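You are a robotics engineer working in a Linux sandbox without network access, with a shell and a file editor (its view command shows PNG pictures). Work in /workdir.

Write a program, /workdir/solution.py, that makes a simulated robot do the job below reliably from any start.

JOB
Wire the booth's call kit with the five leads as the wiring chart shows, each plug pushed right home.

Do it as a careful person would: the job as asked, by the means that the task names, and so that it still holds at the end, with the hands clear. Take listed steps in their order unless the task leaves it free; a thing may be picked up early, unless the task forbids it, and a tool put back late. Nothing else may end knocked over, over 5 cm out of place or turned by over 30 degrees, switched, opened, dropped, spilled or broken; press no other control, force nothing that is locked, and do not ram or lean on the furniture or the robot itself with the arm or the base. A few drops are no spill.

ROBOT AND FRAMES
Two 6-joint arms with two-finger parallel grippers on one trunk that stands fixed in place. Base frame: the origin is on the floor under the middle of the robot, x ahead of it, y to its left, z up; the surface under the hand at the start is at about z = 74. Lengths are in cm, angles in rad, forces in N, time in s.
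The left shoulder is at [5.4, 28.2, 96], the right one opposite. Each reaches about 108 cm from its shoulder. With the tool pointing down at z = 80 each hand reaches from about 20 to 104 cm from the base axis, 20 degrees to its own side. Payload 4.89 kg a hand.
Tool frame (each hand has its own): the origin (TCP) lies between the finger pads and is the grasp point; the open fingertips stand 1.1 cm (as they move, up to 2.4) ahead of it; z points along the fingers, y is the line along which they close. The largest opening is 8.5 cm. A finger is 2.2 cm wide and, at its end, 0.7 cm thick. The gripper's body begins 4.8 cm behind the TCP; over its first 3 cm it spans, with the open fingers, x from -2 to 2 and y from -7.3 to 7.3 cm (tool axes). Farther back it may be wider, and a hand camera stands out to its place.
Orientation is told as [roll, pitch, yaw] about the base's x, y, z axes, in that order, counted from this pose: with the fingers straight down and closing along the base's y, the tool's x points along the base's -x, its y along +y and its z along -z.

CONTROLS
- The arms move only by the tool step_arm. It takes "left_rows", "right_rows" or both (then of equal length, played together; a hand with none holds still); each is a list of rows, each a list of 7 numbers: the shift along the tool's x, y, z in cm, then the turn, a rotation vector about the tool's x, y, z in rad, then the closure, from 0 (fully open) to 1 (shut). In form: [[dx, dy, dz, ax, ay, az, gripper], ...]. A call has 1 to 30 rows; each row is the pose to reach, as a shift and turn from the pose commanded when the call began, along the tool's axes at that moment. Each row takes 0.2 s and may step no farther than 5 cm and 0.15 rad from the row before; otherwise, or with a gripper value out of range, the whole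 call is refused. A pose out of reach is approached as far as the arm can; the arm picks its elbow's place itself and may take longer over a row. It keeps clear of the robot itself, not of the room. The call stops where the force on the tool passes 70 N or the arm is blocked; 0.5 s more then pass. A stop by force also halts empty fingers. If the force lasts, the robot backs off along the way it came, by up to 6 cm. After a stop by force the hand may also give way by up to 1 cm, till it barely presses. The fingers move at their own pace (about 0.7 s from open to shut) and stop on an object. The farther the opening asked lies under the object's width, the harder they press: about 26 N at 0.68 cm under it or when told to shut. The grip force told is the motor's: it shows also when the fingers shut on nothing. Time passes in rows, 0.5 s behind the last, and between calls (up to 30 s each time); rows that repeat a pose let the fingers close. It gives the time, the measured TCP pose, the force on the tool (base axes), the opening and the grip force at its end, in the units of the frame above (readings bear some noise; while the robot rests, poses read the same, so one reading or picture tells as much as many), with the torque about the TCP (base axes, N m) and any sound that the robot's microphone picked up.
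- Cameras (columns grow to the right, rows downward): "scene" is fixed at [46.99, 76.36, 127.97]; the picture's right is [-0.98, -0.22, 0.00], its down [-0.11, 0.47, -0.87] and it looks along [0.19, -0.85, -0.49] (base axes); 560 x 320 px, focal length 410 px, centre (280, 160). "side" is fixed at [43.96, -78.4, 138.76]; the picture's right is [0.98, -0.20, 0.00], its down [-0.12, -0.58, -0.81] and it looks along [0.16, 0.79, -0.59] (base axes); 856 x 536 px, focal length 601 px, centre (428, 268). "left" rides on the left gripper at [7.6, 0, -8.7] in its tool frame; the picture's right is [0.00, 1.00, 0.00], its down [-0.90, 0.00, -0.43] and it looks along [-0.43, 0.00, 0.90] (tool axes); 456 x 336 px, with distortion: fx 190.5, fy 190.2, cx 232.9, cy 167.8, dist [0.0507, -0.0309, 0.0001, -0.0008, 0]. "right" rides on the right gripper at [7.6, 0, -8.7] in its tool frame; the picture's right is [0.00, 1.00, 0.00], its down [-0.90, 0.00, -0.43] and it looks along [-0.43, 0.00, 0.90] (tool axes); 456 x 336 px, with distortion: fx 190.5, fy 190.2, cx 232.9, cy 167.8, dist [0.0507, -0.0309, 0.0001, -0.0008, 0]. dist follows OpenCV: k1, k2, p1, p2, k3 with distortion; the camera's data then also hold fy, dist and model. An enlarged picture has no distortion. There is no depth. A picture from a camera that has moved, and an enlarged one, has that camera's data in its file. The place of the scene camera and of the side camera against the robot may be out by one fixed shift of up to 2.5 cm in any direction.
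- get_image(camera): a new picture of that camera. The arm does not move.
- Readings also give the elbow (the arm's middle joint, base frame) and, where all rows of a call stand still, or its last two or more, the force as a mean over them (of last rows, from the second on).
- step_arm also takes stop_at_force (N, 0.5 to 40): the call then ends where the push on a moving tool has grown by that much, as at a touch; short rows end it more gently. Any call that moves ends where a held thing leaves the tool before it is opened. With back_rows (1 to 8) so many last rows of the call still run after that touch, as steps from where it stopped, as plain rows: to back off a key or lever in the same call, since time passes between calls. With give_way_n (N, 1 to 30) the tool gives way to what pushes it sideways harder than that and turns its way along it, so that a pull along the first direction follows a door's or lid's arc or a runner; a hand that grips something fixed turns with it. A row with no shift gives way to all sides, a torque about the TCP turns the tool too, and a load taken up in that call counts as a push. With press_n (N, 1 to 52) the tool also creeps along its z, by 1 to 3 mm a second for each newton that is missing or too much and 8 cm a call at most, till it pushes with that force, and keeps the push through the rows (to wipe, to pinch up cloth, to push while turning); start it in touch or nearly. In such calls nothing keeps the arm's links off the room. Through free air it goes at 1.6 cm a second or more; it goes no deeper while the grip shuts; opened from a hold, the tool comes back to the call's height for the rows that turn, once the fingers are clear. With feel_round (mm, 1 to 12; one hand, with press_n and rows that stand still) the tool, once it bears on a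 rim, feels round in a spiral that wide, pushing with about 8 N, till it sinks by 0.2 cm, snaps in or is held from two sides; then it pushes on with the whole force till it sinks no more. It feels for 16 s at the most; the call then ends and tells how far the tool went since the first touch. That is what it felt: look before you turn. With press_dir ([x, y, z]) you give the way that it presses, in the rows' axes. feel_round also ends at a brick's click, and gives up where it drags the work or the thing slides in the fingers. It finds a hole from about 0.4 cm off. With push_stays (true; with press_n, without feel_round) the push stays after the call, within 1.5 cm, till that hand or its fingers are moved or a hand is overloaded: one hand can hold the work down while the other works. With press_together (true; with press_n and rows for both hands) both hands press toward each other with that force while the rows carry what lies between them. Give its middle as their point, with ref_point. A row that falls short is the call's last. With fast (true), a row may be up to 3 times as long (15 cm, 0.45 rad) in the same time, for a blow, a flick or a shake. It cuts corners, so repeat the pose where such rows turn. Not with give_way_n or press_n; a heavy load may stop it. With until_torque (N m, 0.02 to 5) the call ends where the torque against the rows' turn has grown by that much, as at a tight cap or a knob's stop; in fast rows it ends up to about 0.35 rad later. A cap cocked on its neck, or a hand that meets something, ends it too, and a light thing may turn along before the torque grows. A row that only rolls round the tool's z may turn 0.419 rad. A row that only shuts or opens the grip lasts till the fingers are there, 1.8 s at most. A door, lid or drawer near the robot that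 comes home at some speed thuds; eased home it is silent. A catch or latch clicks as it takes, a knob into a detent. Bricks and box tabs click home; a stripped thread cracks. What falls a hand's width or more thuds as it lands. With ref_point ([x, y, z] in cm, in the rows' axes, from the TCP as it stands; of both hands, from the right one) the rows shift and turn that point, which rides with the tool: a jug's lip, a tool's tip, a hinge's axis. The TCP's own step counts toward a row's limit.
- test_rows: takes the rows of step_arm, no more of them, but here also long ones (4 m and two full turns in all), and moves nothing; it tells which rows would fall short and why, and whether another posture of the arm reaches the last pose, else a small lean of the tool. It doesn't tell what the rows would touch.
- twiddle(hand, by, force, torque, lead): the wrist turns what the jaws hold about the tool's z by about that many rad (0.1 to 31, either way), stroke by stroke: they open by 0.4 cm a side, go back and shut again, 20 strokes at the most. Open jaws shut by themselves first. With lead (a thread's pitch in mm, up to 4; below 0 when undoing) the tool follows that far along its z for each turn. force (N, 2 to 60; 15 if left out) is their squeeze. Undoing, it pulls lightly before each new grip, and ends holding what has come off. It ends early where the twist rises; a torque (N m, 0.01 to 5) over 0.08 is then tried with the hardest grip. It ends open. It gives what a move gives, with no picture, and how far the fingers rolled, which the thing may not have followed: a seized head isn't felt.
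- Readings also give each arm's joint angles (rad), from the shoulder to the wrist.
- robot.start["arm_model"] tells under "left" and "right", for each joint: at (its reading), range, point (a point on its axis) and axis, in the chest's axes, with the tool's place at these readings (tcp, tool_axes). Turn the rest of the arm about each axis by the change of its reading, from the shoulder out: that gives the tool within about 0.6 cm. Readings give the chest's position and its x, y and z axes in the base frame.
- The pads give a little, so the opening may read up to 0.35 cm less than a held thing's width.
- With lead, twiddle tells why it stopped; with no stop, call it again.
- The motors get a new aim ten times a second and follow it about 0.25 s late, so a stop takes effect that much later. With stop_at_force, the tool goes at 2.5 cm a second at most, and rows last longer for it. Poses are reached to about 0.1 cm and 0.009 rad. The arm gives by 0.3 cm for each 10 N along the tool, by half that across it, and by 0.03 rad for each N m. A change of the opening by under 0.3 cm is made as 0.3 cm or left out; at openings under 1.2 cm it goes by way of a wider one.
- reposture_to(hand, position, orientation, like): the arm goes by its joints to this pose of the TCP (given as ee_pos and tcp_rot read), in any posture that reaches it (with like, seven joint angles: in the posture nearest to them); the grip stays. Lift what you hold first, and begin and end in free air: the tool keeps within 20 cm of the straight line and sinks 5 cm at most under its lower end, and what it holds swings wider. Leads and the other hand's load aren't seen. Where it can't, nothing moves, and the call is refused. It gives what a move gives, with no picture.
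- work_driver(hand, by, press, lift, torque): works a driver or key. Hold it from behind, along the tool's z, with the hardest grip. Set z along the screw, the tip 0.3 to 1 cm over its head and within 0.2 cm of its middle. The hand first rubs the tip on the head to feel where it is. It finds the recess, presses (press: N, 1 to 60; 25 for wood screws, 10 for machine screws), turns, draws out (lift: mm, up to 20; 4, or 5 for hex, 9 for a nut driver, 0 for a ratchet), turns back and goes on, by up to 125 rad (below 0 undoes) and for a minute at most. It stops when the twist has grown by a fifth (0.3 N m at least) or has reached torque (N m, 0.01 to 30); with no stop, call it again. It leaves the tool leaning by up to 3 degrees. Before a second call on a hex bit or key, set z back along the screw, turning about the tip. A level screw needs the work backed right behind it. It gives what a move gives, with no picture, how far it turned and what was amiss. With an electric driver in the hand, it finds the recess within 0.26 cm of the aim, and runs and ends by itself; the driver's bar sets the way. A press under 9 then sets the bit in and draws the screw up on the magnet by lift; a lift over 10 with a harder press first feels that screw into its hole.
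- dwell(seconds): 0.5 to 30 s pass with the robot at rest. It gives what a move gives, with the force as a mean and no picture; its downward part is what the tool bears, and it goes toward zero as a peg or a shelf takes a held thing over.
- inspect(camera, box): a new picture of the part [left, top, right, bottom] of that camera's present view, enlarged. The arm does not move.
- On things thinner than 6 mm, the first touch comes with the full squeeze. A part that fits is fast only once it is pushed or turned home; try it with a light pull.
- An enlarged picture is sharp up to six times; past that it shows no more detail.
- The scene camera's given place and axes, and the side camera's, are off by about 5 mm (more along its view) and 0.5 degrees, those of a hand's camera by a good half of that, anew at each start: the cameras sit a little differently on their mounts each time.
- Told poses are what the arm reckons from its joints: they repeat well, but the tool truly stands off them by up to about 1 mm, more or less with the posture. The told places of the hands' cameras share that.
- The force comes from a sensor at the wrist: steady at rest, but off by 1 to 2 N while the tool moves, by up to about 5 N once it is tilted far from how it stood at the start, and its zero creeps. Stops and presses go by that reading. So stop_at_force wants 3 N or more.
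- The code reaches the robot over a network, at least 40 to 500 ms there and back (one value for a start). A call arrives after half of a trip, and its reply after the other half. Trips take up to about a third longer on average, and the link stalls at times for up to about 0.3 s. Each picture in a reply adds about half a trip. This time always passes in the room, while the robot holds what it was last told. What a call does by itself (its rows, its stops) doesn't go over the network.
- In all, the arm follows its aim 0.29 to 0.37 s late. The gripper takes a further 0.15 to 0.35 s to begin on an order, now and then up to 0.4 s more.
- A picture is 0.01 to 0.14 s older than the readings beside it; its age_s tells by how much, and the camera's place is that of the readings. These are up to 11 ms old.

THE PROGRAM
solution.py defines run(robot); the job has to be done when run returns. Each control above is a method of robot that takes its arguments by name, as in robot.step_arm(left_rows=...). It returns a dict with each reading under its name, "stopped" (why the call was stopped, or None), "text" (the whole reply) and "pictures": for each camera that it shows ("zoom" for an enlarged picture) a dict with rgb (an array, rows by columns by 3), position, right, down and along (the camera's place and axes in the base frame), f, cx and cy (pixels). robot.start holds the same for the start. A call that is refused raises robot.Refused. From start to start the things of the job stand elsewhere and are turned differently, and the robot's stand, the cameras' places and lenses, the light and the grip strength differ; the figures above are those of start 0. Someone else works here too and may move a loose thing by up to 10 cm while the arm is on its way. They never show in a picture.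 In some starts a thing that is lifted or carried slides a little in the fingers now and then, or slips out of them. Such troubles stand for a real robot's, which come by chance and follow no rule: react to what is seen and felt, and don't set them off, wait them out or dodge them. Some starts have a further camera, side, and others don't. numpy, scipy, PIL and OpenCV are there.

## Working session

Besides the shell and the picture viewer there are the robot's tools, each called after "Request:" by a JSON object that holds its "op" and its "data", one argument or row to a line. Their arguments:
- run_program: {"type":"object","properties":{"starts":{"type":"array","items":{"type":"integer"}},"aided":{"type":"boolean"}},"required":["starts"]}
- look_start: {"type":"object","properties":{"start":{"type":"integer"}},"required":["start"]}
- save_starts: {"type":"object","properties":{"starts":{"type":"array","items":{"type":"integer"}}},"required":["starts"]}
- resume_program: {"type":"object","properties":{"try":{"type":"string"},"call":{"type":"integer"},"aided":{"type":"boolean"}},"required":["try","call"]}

Start 0 reads:
time_s: 0.0
left_ee_pos: [63.99, 26.06, 101.71]
left_tcp_rot: [-0.002, 0.0, 0.0]
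left_ft_force: [0.0, 0.0, 0.0]
left_moment: [0.0, 0.0, 0.0]
left_grip_width: 8.52
left_grip_force: 0.0
left_joint angles: [0.044, 0.264, 0.0, 1.595, 1.859, 1.569, 0.044]
left_elbow: [17.01, 40.78, 137.0]
right_ee_pos: [53.69, -26.98, 108.37]
right_tcp_rot: [0.0, 0.0, 0.001]
right_ft_force: [0.0, 0.0, 0.0]
right_moment: [0.0, 0.0, 0.0]
right_grip_width: 8.52
right_grip_force: 0.0
right_joint angles: [0.033, -0.014, 0.0, 1.737, 1.723, 1.571, 0.033]
right_elbow: [5.41, -41.29, 138.51]
chest position: [-0.0, 0.0, 95.99]
chest axes: [[1.0, 0.0, 0.0], [0.0, 1.0, 0.0], [0.0, 0.0, 1.0]]
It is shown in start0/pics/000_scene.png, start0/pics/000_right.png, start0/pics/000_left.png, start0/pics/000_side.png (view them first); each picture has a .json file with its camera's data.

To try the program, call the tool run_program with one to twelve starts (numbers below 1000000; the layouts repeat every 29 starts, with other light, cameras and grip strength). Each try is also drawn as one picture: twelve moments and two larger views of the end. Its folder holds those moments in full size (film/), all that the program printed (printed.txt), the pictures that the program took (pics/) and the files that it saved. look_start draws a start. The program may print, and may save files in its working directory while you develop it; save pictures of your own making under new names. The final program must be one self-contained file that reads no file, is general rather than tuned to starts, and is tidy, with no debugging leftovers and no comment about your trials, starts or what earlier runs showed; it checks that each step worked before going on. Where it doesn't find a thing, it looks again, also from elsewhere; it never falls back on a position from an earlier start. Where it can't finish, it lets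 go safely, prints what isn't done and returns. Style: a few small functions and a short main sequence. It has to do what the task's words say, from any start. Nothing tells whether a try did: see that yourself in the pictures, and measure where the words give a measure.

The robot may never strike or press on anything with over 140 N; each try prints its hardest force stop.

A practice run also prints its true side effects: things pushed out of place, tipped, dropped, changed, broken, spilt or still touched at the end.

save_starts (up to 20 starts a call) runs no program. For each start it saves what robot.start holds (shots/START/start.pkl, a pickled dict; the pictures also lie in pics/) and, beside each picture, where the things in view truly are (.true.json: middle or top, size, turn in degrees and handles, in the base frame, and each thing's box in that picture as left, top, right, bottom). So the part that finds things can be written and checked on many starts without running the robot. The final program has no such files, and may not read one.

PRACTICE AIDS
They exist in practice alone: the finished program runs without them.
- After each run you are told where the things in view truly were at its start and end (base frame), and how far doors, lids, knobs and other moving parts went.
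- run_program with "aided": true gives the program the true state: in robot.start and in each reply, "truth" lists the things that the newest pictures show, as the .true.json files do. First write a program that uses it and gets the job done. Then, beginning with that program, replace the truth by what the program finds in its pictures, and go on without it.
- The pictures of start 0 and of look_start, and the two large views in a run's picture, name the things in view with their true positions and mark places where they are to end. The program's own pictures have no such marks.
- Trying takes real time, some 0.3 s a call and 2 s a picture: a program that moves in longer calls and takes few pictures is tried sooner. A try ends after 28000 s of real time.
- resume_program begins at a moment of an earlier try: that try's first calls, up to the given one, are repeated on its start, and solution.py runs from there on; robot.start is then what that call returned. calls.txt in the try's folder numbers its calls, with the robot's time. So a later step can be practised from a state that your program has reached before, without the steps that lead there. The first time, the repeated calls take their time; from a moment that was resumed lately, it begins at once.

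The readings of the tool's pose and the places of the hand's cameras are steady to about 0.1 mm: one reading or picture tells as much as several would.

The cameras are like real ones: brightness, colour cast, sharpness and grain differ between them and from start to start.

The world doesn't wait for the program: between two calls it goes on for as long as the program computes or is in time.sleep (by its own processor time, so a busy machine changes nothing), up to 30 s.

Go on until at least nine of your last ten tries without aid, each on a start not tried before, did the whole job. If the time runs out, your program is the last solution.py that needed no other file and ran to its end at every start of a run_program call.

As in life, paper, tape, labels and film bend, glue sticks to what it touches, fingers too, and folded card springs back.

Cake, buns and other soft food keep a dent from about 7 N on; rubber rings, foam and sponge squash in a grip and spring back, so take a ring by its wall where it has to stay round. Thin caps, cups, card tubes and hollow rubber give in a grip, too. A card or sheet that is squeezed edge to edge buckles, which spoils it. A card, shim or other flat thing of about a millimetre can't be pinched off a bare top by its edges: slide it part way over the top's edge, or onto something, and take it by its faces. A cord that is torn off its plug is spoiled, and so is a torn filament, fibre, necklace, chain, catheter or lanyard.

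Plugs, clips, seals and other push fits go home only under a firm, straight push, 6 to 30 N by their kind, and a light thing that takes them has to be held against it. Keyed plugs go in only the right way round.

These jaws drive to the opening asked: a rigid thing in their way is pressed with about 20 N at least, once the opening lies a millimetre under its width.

```bash
cd /workdir; ls -laR . | head -60; cat start0/pics/*.json | head -150; nproc; free -g
```

```text
.:
total 16
drwxr-xr-x  4 agent agent 4096 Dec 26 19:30 .
drwxr-xr-x 22 root  root  4096 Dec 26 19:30 ..
drwxr-xr-x  2 agent agent 4096 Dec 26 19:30 pics
drwxr-xr-x  3 agent agent 4096 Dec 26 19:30 start0

./pics:
total 8
drwxr-xr-x 2 agent agent 4096 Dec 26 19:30 .
drwxr-xr-x 4 agent agent 4096 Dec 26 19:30 ..

./start0:
total 12
drwxr-xr-x 3 agent agent 4096 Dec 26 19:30 .
drwxr-xr-x 4 agent agent 4096 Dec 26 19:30 ..
drwxr-xr-x 2 agent agent 4096 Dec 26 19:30 pics

./start0/pics:
total 1448
drwxr-xr-x 2 agent agent   4096 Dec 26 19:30 .
drwxr-xr-x 3 agent agent   4096 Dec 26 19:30 ..
-rw-r--r-- 1 agent agent    272 Jan  1  1970 000_left.json
-rw-r--r-- 1 agent agent 214936 Jan  1  1970 000_left.png
-rw-r--r-- 1 agent agent    272 Jan  1  1970 000_right.json
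-rw-r--r-- 1 agent agent 198537 Jan  1  1970 000_right.png
-rw-r--r-- 1 agent agent    195 Jan  1  1970 000_scene.json
-rw-r--r-- 1 agent agent 288218 Jan  1  1970 000_scene.png
-rw-r--r-- 1 agent agent    196 Jan  1  1970 000_side.json
-rw-r--r-- 1 agent agent 745565 Jan  1  1970 000_side.png
{"position": [56.28, 26.03, 110.36], "right": [0.0001, 1.0, 0.0003], "down": [0.9032, -0.0002, 0.4293], "along": [0.4293, 0.0002, -0.9032], "f": 190.5, "cx": 232.9, "cy": 167.8, "fy": 190.2, "dist": [0.0507, -0.0309, 0.0001, -0.0008, 0], "model": "radial", "age_s": 0.023}{"position": [46.04, -26.95, 116.98], "right": [-0.0001, 1.0, 0.0015], "down": [0.903, -0.0006, 0.4294], "along": [0.4294, 0.0015, -0.903], "f": 190.5, "cx": 232.9, "cy": 167.8, "fy": 190.2, "dist": [0.0507, -0.0309, 0.0001, -0.0008, 0], "model": "radial", "age_s": 0.033}{"position": [46.99, 76.36, 127.97], "right": [-0.9762, -0.217, 0.0], "down": [-0.1055, 0.4746, -0.8738], "along": [0.1896, -0.853, -0.4862], "f": 410.3, "cx": 280.0, "cy": 160.0, "age_s": 0.039}{"position": [43.96, -78.4, 138.76], "right": [0.9799, -0.1995, 0.0], "down": [-0.1181, -0.5803, -0.8058], "along": [0.1607, 0.7896, -0.5922], "f": 600.7, "cx": 428.0, "cy": 268.0, "age_s": 0.019}2
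               total        used        free      shared  buff/cache   available
Mem:               3           0           3           0           0           3
Swap:              0           0           0
```

View /workdir/start0/pics/000_scene.png

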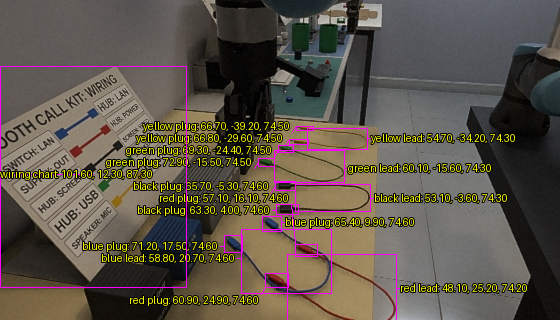

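View /workdir/start0/pics/000_side.png

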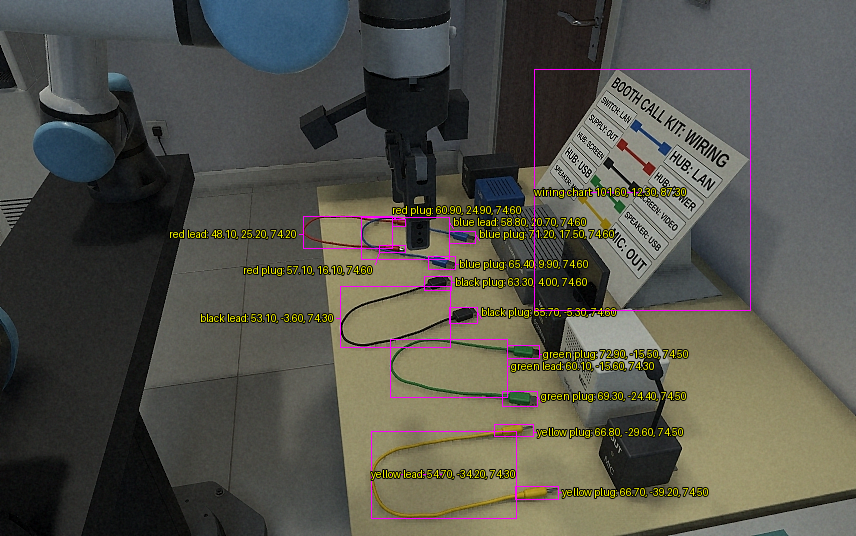

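View /workdir/start0/pics/000_left.png

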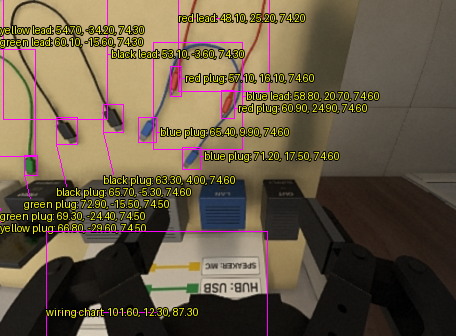

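View /workdir/start0/pics/000_right.png

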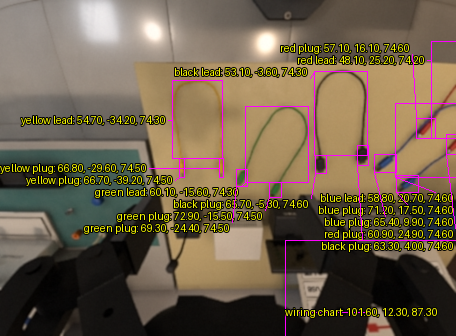

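Request:
{"op": "save_starts", "data": {
  "starts": [0,1,2,3,4,5,6,7,8,9,10,11,12,13,14,15,16,17,18,19]
}}

```text
shots/0: start.pkl, pics/000_scene.true.json, pics/000_right.true.json, pics/000_left.true.json, pics/000_side.true.json
shots/1: start.pkl, pics/000_scene.true.json, pics/000_right.true.json, pics/000_left.true.json, pics/000_side.true.json
shots/2: start.pkl, pics/000_scene.true.json, pics/000_right.true.json, pics/000_left.true.json, pics/000_side.true.json
shots/3: start.pkl, pics/000_scene.true.json, pics/000_right.true.json, pics/000_left.true.json, pics/000_side.true.json
shots/4: start.pkl, pics/000_scene.true.json, pics/000_right.true.json, pics/000_left.true.json, pics/000_side.true.json
shots/5: start.pkl, pics/000_scene.true.json, pics/000_right.true.json, pics/000_left.true.json, pics/000_side.true.json
shots/6: start.pkl, pics/000_scene.true.json, pics/000_right.true.json, pics/000_left.true.json, pics/000_side.true.json
shots/7: start.pkl, pics/000_scene.true.json, pics/000_right.true.json, pics/000_left.true.json, pics/000_side.true.json
shots/8: start.pkl, pics/000_scene.true.json, pics/000_right.true.json, pics/000_left.true.json, pics/000_side.true.json
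shots/9: start.pkl, pics/000_scene.true.json, pics/000_right.true.json, pics/000_left.true.json, pics/000_side.true.json
shots/10: start.pkl, pics/000_scene.true.json, pics/000_right.true.json, pics/000_left.true.json, pics/000_side.true.json
shots/11: start.pkl, pics/000_scene.true.json, pics/000_right.true.json, pics/000_left.true.json, pics/000_side.true.json
shots/12: start.pkl, pics/000_scene.true.json, pics/000_right.true.json, pics/000_left.true.json, pics/000_side.true.json
shots/13: start.pkl, pics/000_scene.true.json, pics/000_right.true.json, pics/000_left.true.json, pics/000_side.true.json
shots/14: start.pkl, pics/000_scene.true.json, pics/000_right.true.json, pics/000_left.true.json, pics/000_side.true.json
shots/15: start.pkl, pics/000_scene.true.json, pics/000_right.true.json, pics/000_left.true.json, pics/000_side.true.json
shots/16: start.pkl, pics/000_scene.true.json, pics/000_right.true.json, pics/000_left.true.json, pics/000_side.true.json
shots/17: start.pkl, pics/000_scene.true.json, pics/000_right.true.json, pics/000_left.true.json, pics/000_side.true.json
shots/18: start.pkl, pics/000_scene.true.json, pics/000_right.true.json, pics/000_left.true.json, pics/000_side.true.json
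shots/19: start.pkl, pics/000_scene.true.json, pics/000_right.true.json, pics/000_left.true.json, pics/000_side.true.json
```

```bash
cd /workdir; ls -R shots | head -40; cat shots/0/pics/*side.true.json; python3 -c "
import sys; print(sys.version)
import numpy, scipy, cv2, PIL; print(numpy.__version__, scipy.__version__, cv2.__version__, PIL.__version__)"; pip list 2>/dev/null; fc-list | head -30; which gcc g++
```

```text
shots:
0
1
10
11
12
13
14
15
16
17
18
19
2
3
4
5
6
7
8
9

shots/0:
pics
start.pkl

shots/0/pics:
000_left.json
000_left.png
000_left.true.json
000_right.json
000_right.png
000_right.true.json
000_scene.json
000_scene.png
000_scene.true.json
000_side.json
000_side.png
000_side.true.json

{"time_s": 0.0, "things": [{"name": "blue lead", "centre": [58.8, 20.7, 74.6], "corners": [[52.0, 20.1, 74.8], [63.5, 11.4, 74.6], [69.3, 19.0, 74.7], [56.9, 27.1, 74.8]], "top_z": 74.9, "box": [361, 217, 449, 259]}, {"name": "blue plug", "centre": [71.2, 17.5, 74.6], "size": [1.5, 1.3, 5.3], "yaw": -127.0, "tilt": 90, "foot_top_z": [74.0, 75.3], "box": [449, 231, 475, 243]}, {"name": "blue plug", "centre": [65.4, 9.9, 74.6], "size": [1.5, 1.3, 5.3], "yaw": -127.0, "tilt": 90, "foot_top_z": [74.0, 75.3], "box": [428, 256, 455, 269]}, {"name": "red lead", "centre": [48.1, 25.2, 74.2], "corners": [[40.7, 25.6, 74.1], [55.1, 17.0, 74.6], [58.8, 25.8, 74.6], [43.6, 30.8, 74.2]], "top_z": 74.6, "box": [303, 216, 392, 248]}, {"name": "red plug", "centre": [60.9, 24.9, 74.6], "size": [1.2, 1.2, 5.0], "yaw": -113.0, "tilt": 90, "foot_top_z": [74.0, 75.2], "box": [392, 219, 405, 226]}, {"name": "red plug", "centre": [57.1, 16.1, 74.6], "size": [1.2, 1.2, 5.0], "yaw": -113.0, "tilt": 90, "foot_top_z": [74.0, 75.2], "box": [379, 245, 405, 252]}, {"name": "black lead", "centre":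 [53.1, -3.6, 74.3], "corners": [[46.9, -1.4, 74.2], [47.6, -8.6, 74.2], [63.5, -5.9, 74.6], [61.1, 3.4, 74.6]], "top_z": 74.6, "box": [340, 286, 450, 347]}, {"name": "black plug", "centre": [63.3, 4.0, 74.6], "size": [2.1, 1.2, 4.9], "yaw": -76.0, "tilt": 90, "foot_top_z": [74.0, 75.2], "box": [424, 276, 451, 290]}, {"name": "black plug", "centre": [65.7, -5.3, 74.6], "size": [2.1, 1.2, 4.9], "yaw": -76.0, "tilt": 90, "foot_top_z": [74.0, 75.2], "box": [449, 307, 477, 323]}, {"name": "green lead", "centre": [60.1, -15.6, 74.3], "corners": [[52.8, -16.4, 74.2], [67.2, -23.6, 74.5], [70.8, -14.7, 74.5], [56.4, -10.1, 74.2]], "top_z": 74.5, "box": [390, 339, 507, 397]}, {"name": "green plug", "centre": [72.9, -15.5, 74.5], "size": [1.7, 1.1, 4.9], "yaw": -112.0, "tilt": 90, "foot_top_z": [74.0, 75.1], "box": [507, 345, 539, 358]}, {"name": "green plug", "centre": [69.3, -24.4, 74.5], "size": [1.7, 1.1, 4.9], "yaw": -112.0, "tilt": 90, "foot_top_z": [74.0, 75.1], "box": [502, 391, 537, 406]}, {"name": "yellow lead", "centre": [54.7, -34.2, 74.3], "corners": [[48.3, -30.7, 74.2], [48.6, -37.8, 74.2], [64.2, -39.2, 74.5], [64.3, -29.6, 74.5]], "top_z": 74.5, "box": [371, 431, 516, 518]}, {"name": "yellow plug", "centre": [66.8, -29.6, 74.5], "size": [1.1, 1.1, 5.4], "yaw": -91.0, "tilt": 90, "foot_top_z": [74.0, 75.1], "box": [494, 424, 533, 436]}, {"name": "yellow plug", "centre": [66.7, -39.2, 74.5], "size": [1.1, 1.1, 5.4], "yaw": -91.0, "tilt": 90, "foot_top_z": [74.0, 75.1], "box": [515, 486, 558, 499]}, {"name": "wiring chart", "centre": [101.6, 12.3, 87.3], "size": [42.0, 19.3, 26.5], "yaw": -89.0, "tilt": 0, "foot_top_z": [74.0, 100.5], "box": [534, 69, 750, 310]}]}3.13.15 (main, Aug  5 2026, 12:25:43) [GCC 15.3.0]
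2.3.5 1.16.1 4.12.0 12.3.0bash: fc-list: command not found
which: no gcc in (/usr/local/sbin:/usr/local/bin:/usr/sbin:/usr/bin:/sbin:/bin)
which: no g++ in (/usr/local/sbin:/usr/local/bin:/usr/sbin:/usr/bin:/sbin:/bin)
```

Request:
{"op": "save_starts", "data": {
  "starts": [20,21,22,23,24,25,26,27,28]
}}

```text
shots/20: start.pkl, pics/000_scene.true.json, pics/000_right.true.json, pics/000_left.true.json, pics/000_side.true.json
shots/21: start.pkl, pics/000_scene.true.json, pics/000_right.true.json, pics/000_left.true.json, pics/000_side.true.json
shots/22: start.pkl, pics/000_scene.true.json, pics/000_right.true.json, pics/000_left.true.json, pics/000_side.true.json
shots/23: start.pkl, pics/000_scene.true.json, pics/000_right.true.json, pics/000_left.true.json, pics/000_side.true.json
shots/24: start.pkl, pics/000_scene.true.json, pics/000_right.true.json, pics/000_left.true.json, pics/000_side.true.json
shots/25: start.pkl, pics/000_scene.true.json, pics/000_right.true.json, pics/000_left.true.json, pics/000_side.true.json
shots/26: start.pkl, pics/000_scene.true.json, pics/000_right.true.json, pics/000_left.true.json, pics/000_side.true.json
shots/27: start.pkl, pics/000_scene.true.json, pics/000_right.true.json, pics/000_left.true.json, pics/000_side.true.json
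shots/28: start.pkl, pics/000_scene.true.json, pics/000_right.true.json, pics/000_left.true.json, pics/000_side.true.json
```

```bash
cd /workdir; mkdir -p v; python3 -c "
import pickle
s=pickle.load(open('shots/0/start.pkl','rb'))
for k,v in s.items():
    if k=='pictures':
        for c,p in v.items(): print(c,{a:(b if a!='rgb' else b.shape) for a,b in p.items()})
    else: print(k,v)
from PIL import Image
import os
for i in range(20):
    s=pickle.load(open(f'shots/{i}/start.pkl','rb'))
    print(i,s['left_ee_pos'],s['right_ee_pos'],s['chest position'] if 'chest position' in s else None,{c:(p['rgb'].shape[:2],round(p['f'])) for c,p in s['pictures'].items()})
for g in range(2):
    M=Image.new('RGB',(856*2,536*3))
    for j in range(6):
        M.paste(Image.open(f'shots/{g*6+j}/pics/000_side.png'),((j%2)*856,(j//2)*536))
    M.save(f'v/side{g}.png')
"
```

```text
stopped None
text time_s: 0.0
left_ee_pos: [63.99, 26.06, 101.71]
left_tcp_rot: [-0.002, 0.0, 0.0]
left_ft_force: [0.0, 0.0, 0.0]
left_moment: [0.0, 0.0, 0.0]
left_grip_width: 8.52
left_grip_force: 0.0
left_joint angles: [0.044, 0.264, 0.0, 1.595, 1.859, 1.569, 0.044]
left_elbow: [17.01, 40.78, 137.0]
right_ee_pos: [53.69, -26.98, 108.37]
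right_tcp_rot: [0.0, 0.0, 0.001]
right_ft_force: [0.0, 0.0, 0.0]
right_moment: [0.0, 0.0, 0.0]
right_grip_width: 8.52
right_grip_force: 0.0
right_joint angles: [0.033, -0.014, 0.0, 1.737, 1.723, 1.571, 0.033]
right_elbow: [5.41, -41.29, 138.51]
chest position: [-0.0, 0.0, 95.99]
chest axes: [[1.0, 0.0, 0.0], [0.0, 1.0, 0.0], [0.0, 0.0, 1.0]]
time_s 0.0
left_ee_pos [63.99, 26.06, 101.71]
left_tcp_rot [-0.002, 0.0, 0.0]
left_ft_force [0.0, 0.0, 0.0]
left_moment [0.0, 0.0, 0.0]
left_grip_width 8.52
left_grip_force 0.0
left_joint angles [0.044, 0.264, 0.0, 1.595, 1.859, 1.569, 0.044]
left_elbow [17.01, 40.78, 137.0]
right_ee_pos [53.69, -26.98, 108.37]
right_tcp_rot [0.0, 0.0, 0.001]
right_ft_force [0.0, 0.0, 0.0]
right_moment [0.0, 0.0, 0.0]
right_grip_width 8.52
right_grip_force 0.0
right_joint angles [0.033, -0.014, 0.0, 1.737, 1.723, 1.571, 0.033]
right_elbow [5.41, -41.29, 138.51]
chest position [-0.0, 0.0, 95.99]
chest axes [[1.0, 0.0, 0.0], [0.0, 1.0, 0.0], [0.0, 0.0, 1.0]]
scene {'position': array([ 46.99,  76.36, 127.97]), 'right': array([-0.9762, -0.217 ,  0.    ]), 'down': array([-0.1055,  0.4746, -0.8738]), 'along': array([ 0.1896, -0.853 , -0.4862]), 'f': 410.3, 'cx': 280.0, 'cy': 160.0, 'age_s': 0.039, 'rgb': (320, 560, 3)}
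right {'position': array([ 46.04, -26.95, 116.98]), 'right': array([-1.0e-04,  1.0e+00,  1.5e-03]), 'down': array([ 9.030e-01, -6.000e-04,  4.294e-01]), 'along': array([ 0.4294,  0.0015, -0.903 ]), 'f': 190.5, 'cx': 232.9, 'cy': 167.8, 'fy': 190.2, 'dist': array([ 0.0507, -0.0309,  0.0001, -0.0008,  0.    ]), 'model': 'radial', 'age_s': 0.033, 'rgb': (336, 456, 3)}
left {'position': array([ 56.28,  26.03, 110.36]), 'right': array([1.e-04, 1.e+00, 3.e-04]), 'down': array([ 9.032e-01, -2.000e-04,  4.293e-01]), 'along': array([ 4.293e-01,  2.000e-04, -9.032e-01]), 'f': 190.5, 'cx': 232.9, 'cy': 167.8, 'fy': 190.2, 'dist': array([ 0.0507, -0.0309,  0.0001, -0.0008,  0.    ]), 'model': 'radial', 'age_s': 0.023, 'rgb': (336, 456, 3)}
side {'position': array([ 43.96, -78.4 , 138.76]), 'right': array([ 0.9799, -0.1995,  0.    ]), 'down': array([-0.1181, -0.5803, -0.8058]), 'along': array([ 0.1607,  0.7896, -0.5922]), 'f': 600.7, 'cx': 428.0, 'cy': 268.0, 'age_s': 0.019, 'rgb': (536, 856, 3)}
arm_model {'left': {'at': [0.04328, 0.26302, 0.0, 1.59541, 1.85878, 1.56975, 0.04328], 'range': [[-2.96706, 2.96706], [-1.65806, 1.95477], [0.0, 0.0], [0.03491, 2.86234], [-1.15192, 4.76475], [-2.96706, 2.96706], [-3.05433, 3.05433]], 'point': [[6.0, 42.0, 0.0], [5.4, 28.21, 0.0], [5.4, 28.21, 0.0], [17.01, 40.82, 41.04], [54.56, 39.19, 29.92], [54.01, 26.51, 29.92], [64.01, 26.06, 19.93]], 'axis': [[0.0, 0.0, -1.0], [0.0433, 0.9991, 0.0], [0.0, 0.0, 0.0], [0.0433, 0.9991, 0.0], [-0.0433, -0.9991, 0.0], [0.9991, -0.0433, 0.0005], [-0.0005, 0.0011, 1.0]], 'slides': [False, False, False, False, False, False, False], 'tcp': [64.01, 26.05, 5.72], 'tool_axes': [[-1.0, 0.0, -0.0005], [0.0, 1.0, -0.0011], [0.0005, -0.0011, -1.0]]}, 'right': {'at': [0.03368, -0.01449, 0.0, 1.73713, 1.72316, 1.5708,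 0.03351], 'range': [[-2.96706, 2.96706], [-1.65806, 1.95477], [0.0, 0.0], [0.03491, 2.86234], [-1.15192, 4.76475], [-2.96706, 2.96706], [-3.05433, 3.05433]], 'point': [[6.0, -42.0, 0.0], [5.54, -28.21, 0.0], [5.54, -28.21, 0.0], [5.36, -41.32, 42.5], [44.09, -40.02, 36.57], [43.66, -27.32, 36.57], [53.66, -26.98, 26.57]], 'axis': [[0.0, 0.0, 1.0], [-0.0337, 0.9994, 0.0], [0.0, 0.0, 0.0], [-0.0337, 0.9994, 0.0], [0.0337, -0.9994, 0.0], [-0.9994, -0.0337, -0.0006], [0.0006, 0.0, -1.0]], 'slides': [False, False, False, False, False, False, False], 'tcp': [53.67, -26.98, 12.37], 'tool_axes': [[-1.0, -0.0002, -0.0006], [-0.0002, 1.0, 0.0], [0.0006, 0.0, -1.0]]}}
0 [63.99, 26.06, 101.71] [53.69, -26.98, 108.37] [-0.0, 0.0, 95.99] {'scene': ((320, 560), 410), 'right': ((336, 456), 190), 'left': ((336, 456), 190), 'side': ((536, 856), 601)}
1 [66.37, 45.07, 108.27] [66.14, -24.75, 101.88] [0.01, 0.01, 95.98] {'scene': ((320, 560), 390), 'right': ((336, 456), 190), 'left': ((336, 456), 190), 'side': ((536, 856), 675)}
2 [66.31, 27.99, 102.63] [62.27, -28.16, 110.59] [-0.0, 0.01, 96.01] {'scene': ((320, 560), 413), 'right': ((336, 456), 190), 'left': ((336, 456), 190), 'side': ((536, 856), 736)}
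3 [58.66, 24.48, 101.44] [57.07, -26.63, 104.99] [-0.0, -0.01, 96.0] {'scene': ((320, 560), 424), 'right': ((336, 456), 190), 'left': ((336, 456), 190), 'side': ((536, 856), 736)}
4 [60.35, 27.26, 107.49] [68.57, -34.16, 107.45] [0.0, -0.01, 96.0] {'scene': ((320, 560), 394), 'right': ((336, 456), 190), 'left': ((336, 456), 190), 'side': ((536, 856), 736)}
5 [53.08, 18.25, 104.65] [65.17, -26.87, 104.9] [0.0, 0.01, 96.0] {'scene': ((320, 560), 428), 'right': ((336, 456), 190), 'left': ((336, 456), 190), 'side': ((536, 856), 736)}
6 [53.64, 16.4, 109.74] [62.39, -35.88, 108.58] [-0.0, -0.01, 96.02] {'scene': ((320, 560), 394), 'right': ((336, 456), 190), 'left': ((336, 456), 190), 'side': ((536, 856), 580)}
7 [53.84, 15.76, 110.58] [55.18, -28.94, 102.03] [0.01, 0.0, 96.01] {'scene': ((320, 560), 440), 'right': ((336, 456), 190), 'left': ((336, 456), 190), 'side': ((536, 856), 736)}
8 [61.67, 27.81, 111.26] [67.52, -27.55, 103.3] [-0.01, -0.0, 96.01] {'scene': ((320, 560), 440), 'right': ((336, 456), 190), 'left': ((336, 456), 190), 'side': ((536, 856), 685)}
9 [64.87, 34.46, 106.21] [58.87, -28.72, 103.78] [-0.0, 0.01, 96.02] {'scene': ((320, 560), 440), 'right': ((336, 456), 190), 'left': ((336, 456), 190), 'side': ((536, 856), 527)}
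10 [60.71, 47.12, 101.93] [63.23, -16.2, 103.56] [-0.0, -0.02, 96.01] {'scene': ((320, 560), 384), 'right': ((336, 456), 190), 'left': ((336, 456), 190), 'side': ((536, 856), 728)}
11 [67.7, 31.92, 104.9] [53.48, -16.71, 109.58] [-0.01, -0.01, 96.01] {'scene': ((320, 560), 422), 'right': ((336, 456), 190), 'left': ((336, 456), 190), 'side': ((536, 856), 550)}
12 [64.64, 41.66, 110.51] [54.51, -13.04, 109.66] [0.0, 0.01, 96.01] {'scene': ((320, 560), 436), 'right': ((336, 456), 190), 'left': ((336, 456), 190), 'side': ((536, 856), 736)}
13 [54.66, 40.07, 106.18] [54.37, -13.65, 108.98] [0.01, -0.02, 96.0] {'scene': ((320, 560), 440), 'right': ((336, 456), 190), 'left': ((336, 456), 190), 'side': ((536, 856), 736)}
14 [54.76, 11.91, 107.92] [68.3, -33.74, 106.08] [-0.01, 0.0, 96.0] {'scene': ((320, 560), 436), 'right': ((336, 456), 190), 'left': ((336, 456), 190), 'side': ((536, 856), 736)}
15 [54.22, 14.23, 109.25] [58.82, -40.86, 105.14] [0.0, 0.02, 96.01] {'scene': ((320, 560), 406), 'right': ((336, 456), 190), 'left': ((336, 456), 190), 'side': ((536, 856), 564)}
16 [59.94, 19.65, 105.75] [53.51, -16.69, 111.53] [0.01, 0.0, 96.02] {'scene': ((320, 560), 436), 'right': ((336, 456), 190), 'left': ((336, 456), 190), 'side': ((536, 856), 736)}
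17 [55.27, 9.07, 105.81] [66.94, -33.0, 104.55] [-0.0, 0.01, 95.99] {'scene': ((320, 560), 428), 'right': ((336, 456), 190), 'left': ((336, 456), 190), 'side': ((536, 856), 727)}
18 [59.17, 35.8, 108.49] [54.19, -14.15, 109.13] [0.01, 0.01, 95.99] {'scene': ((320, 560), 440), 'right': ((336, 456), 190), 'left': ((336, 456), 190), 'side': ((536, 856), 705)}
19 [55.0, 36.29, 106.1] [55.7, -6.45, 101.4] [0.01, 0.0, 95.97] {'scene': ((320, 560), 393), 'right': ((336, 456), 190), 'left': ((336, 456), 190), 'side': ((536, 856), 736)}
```

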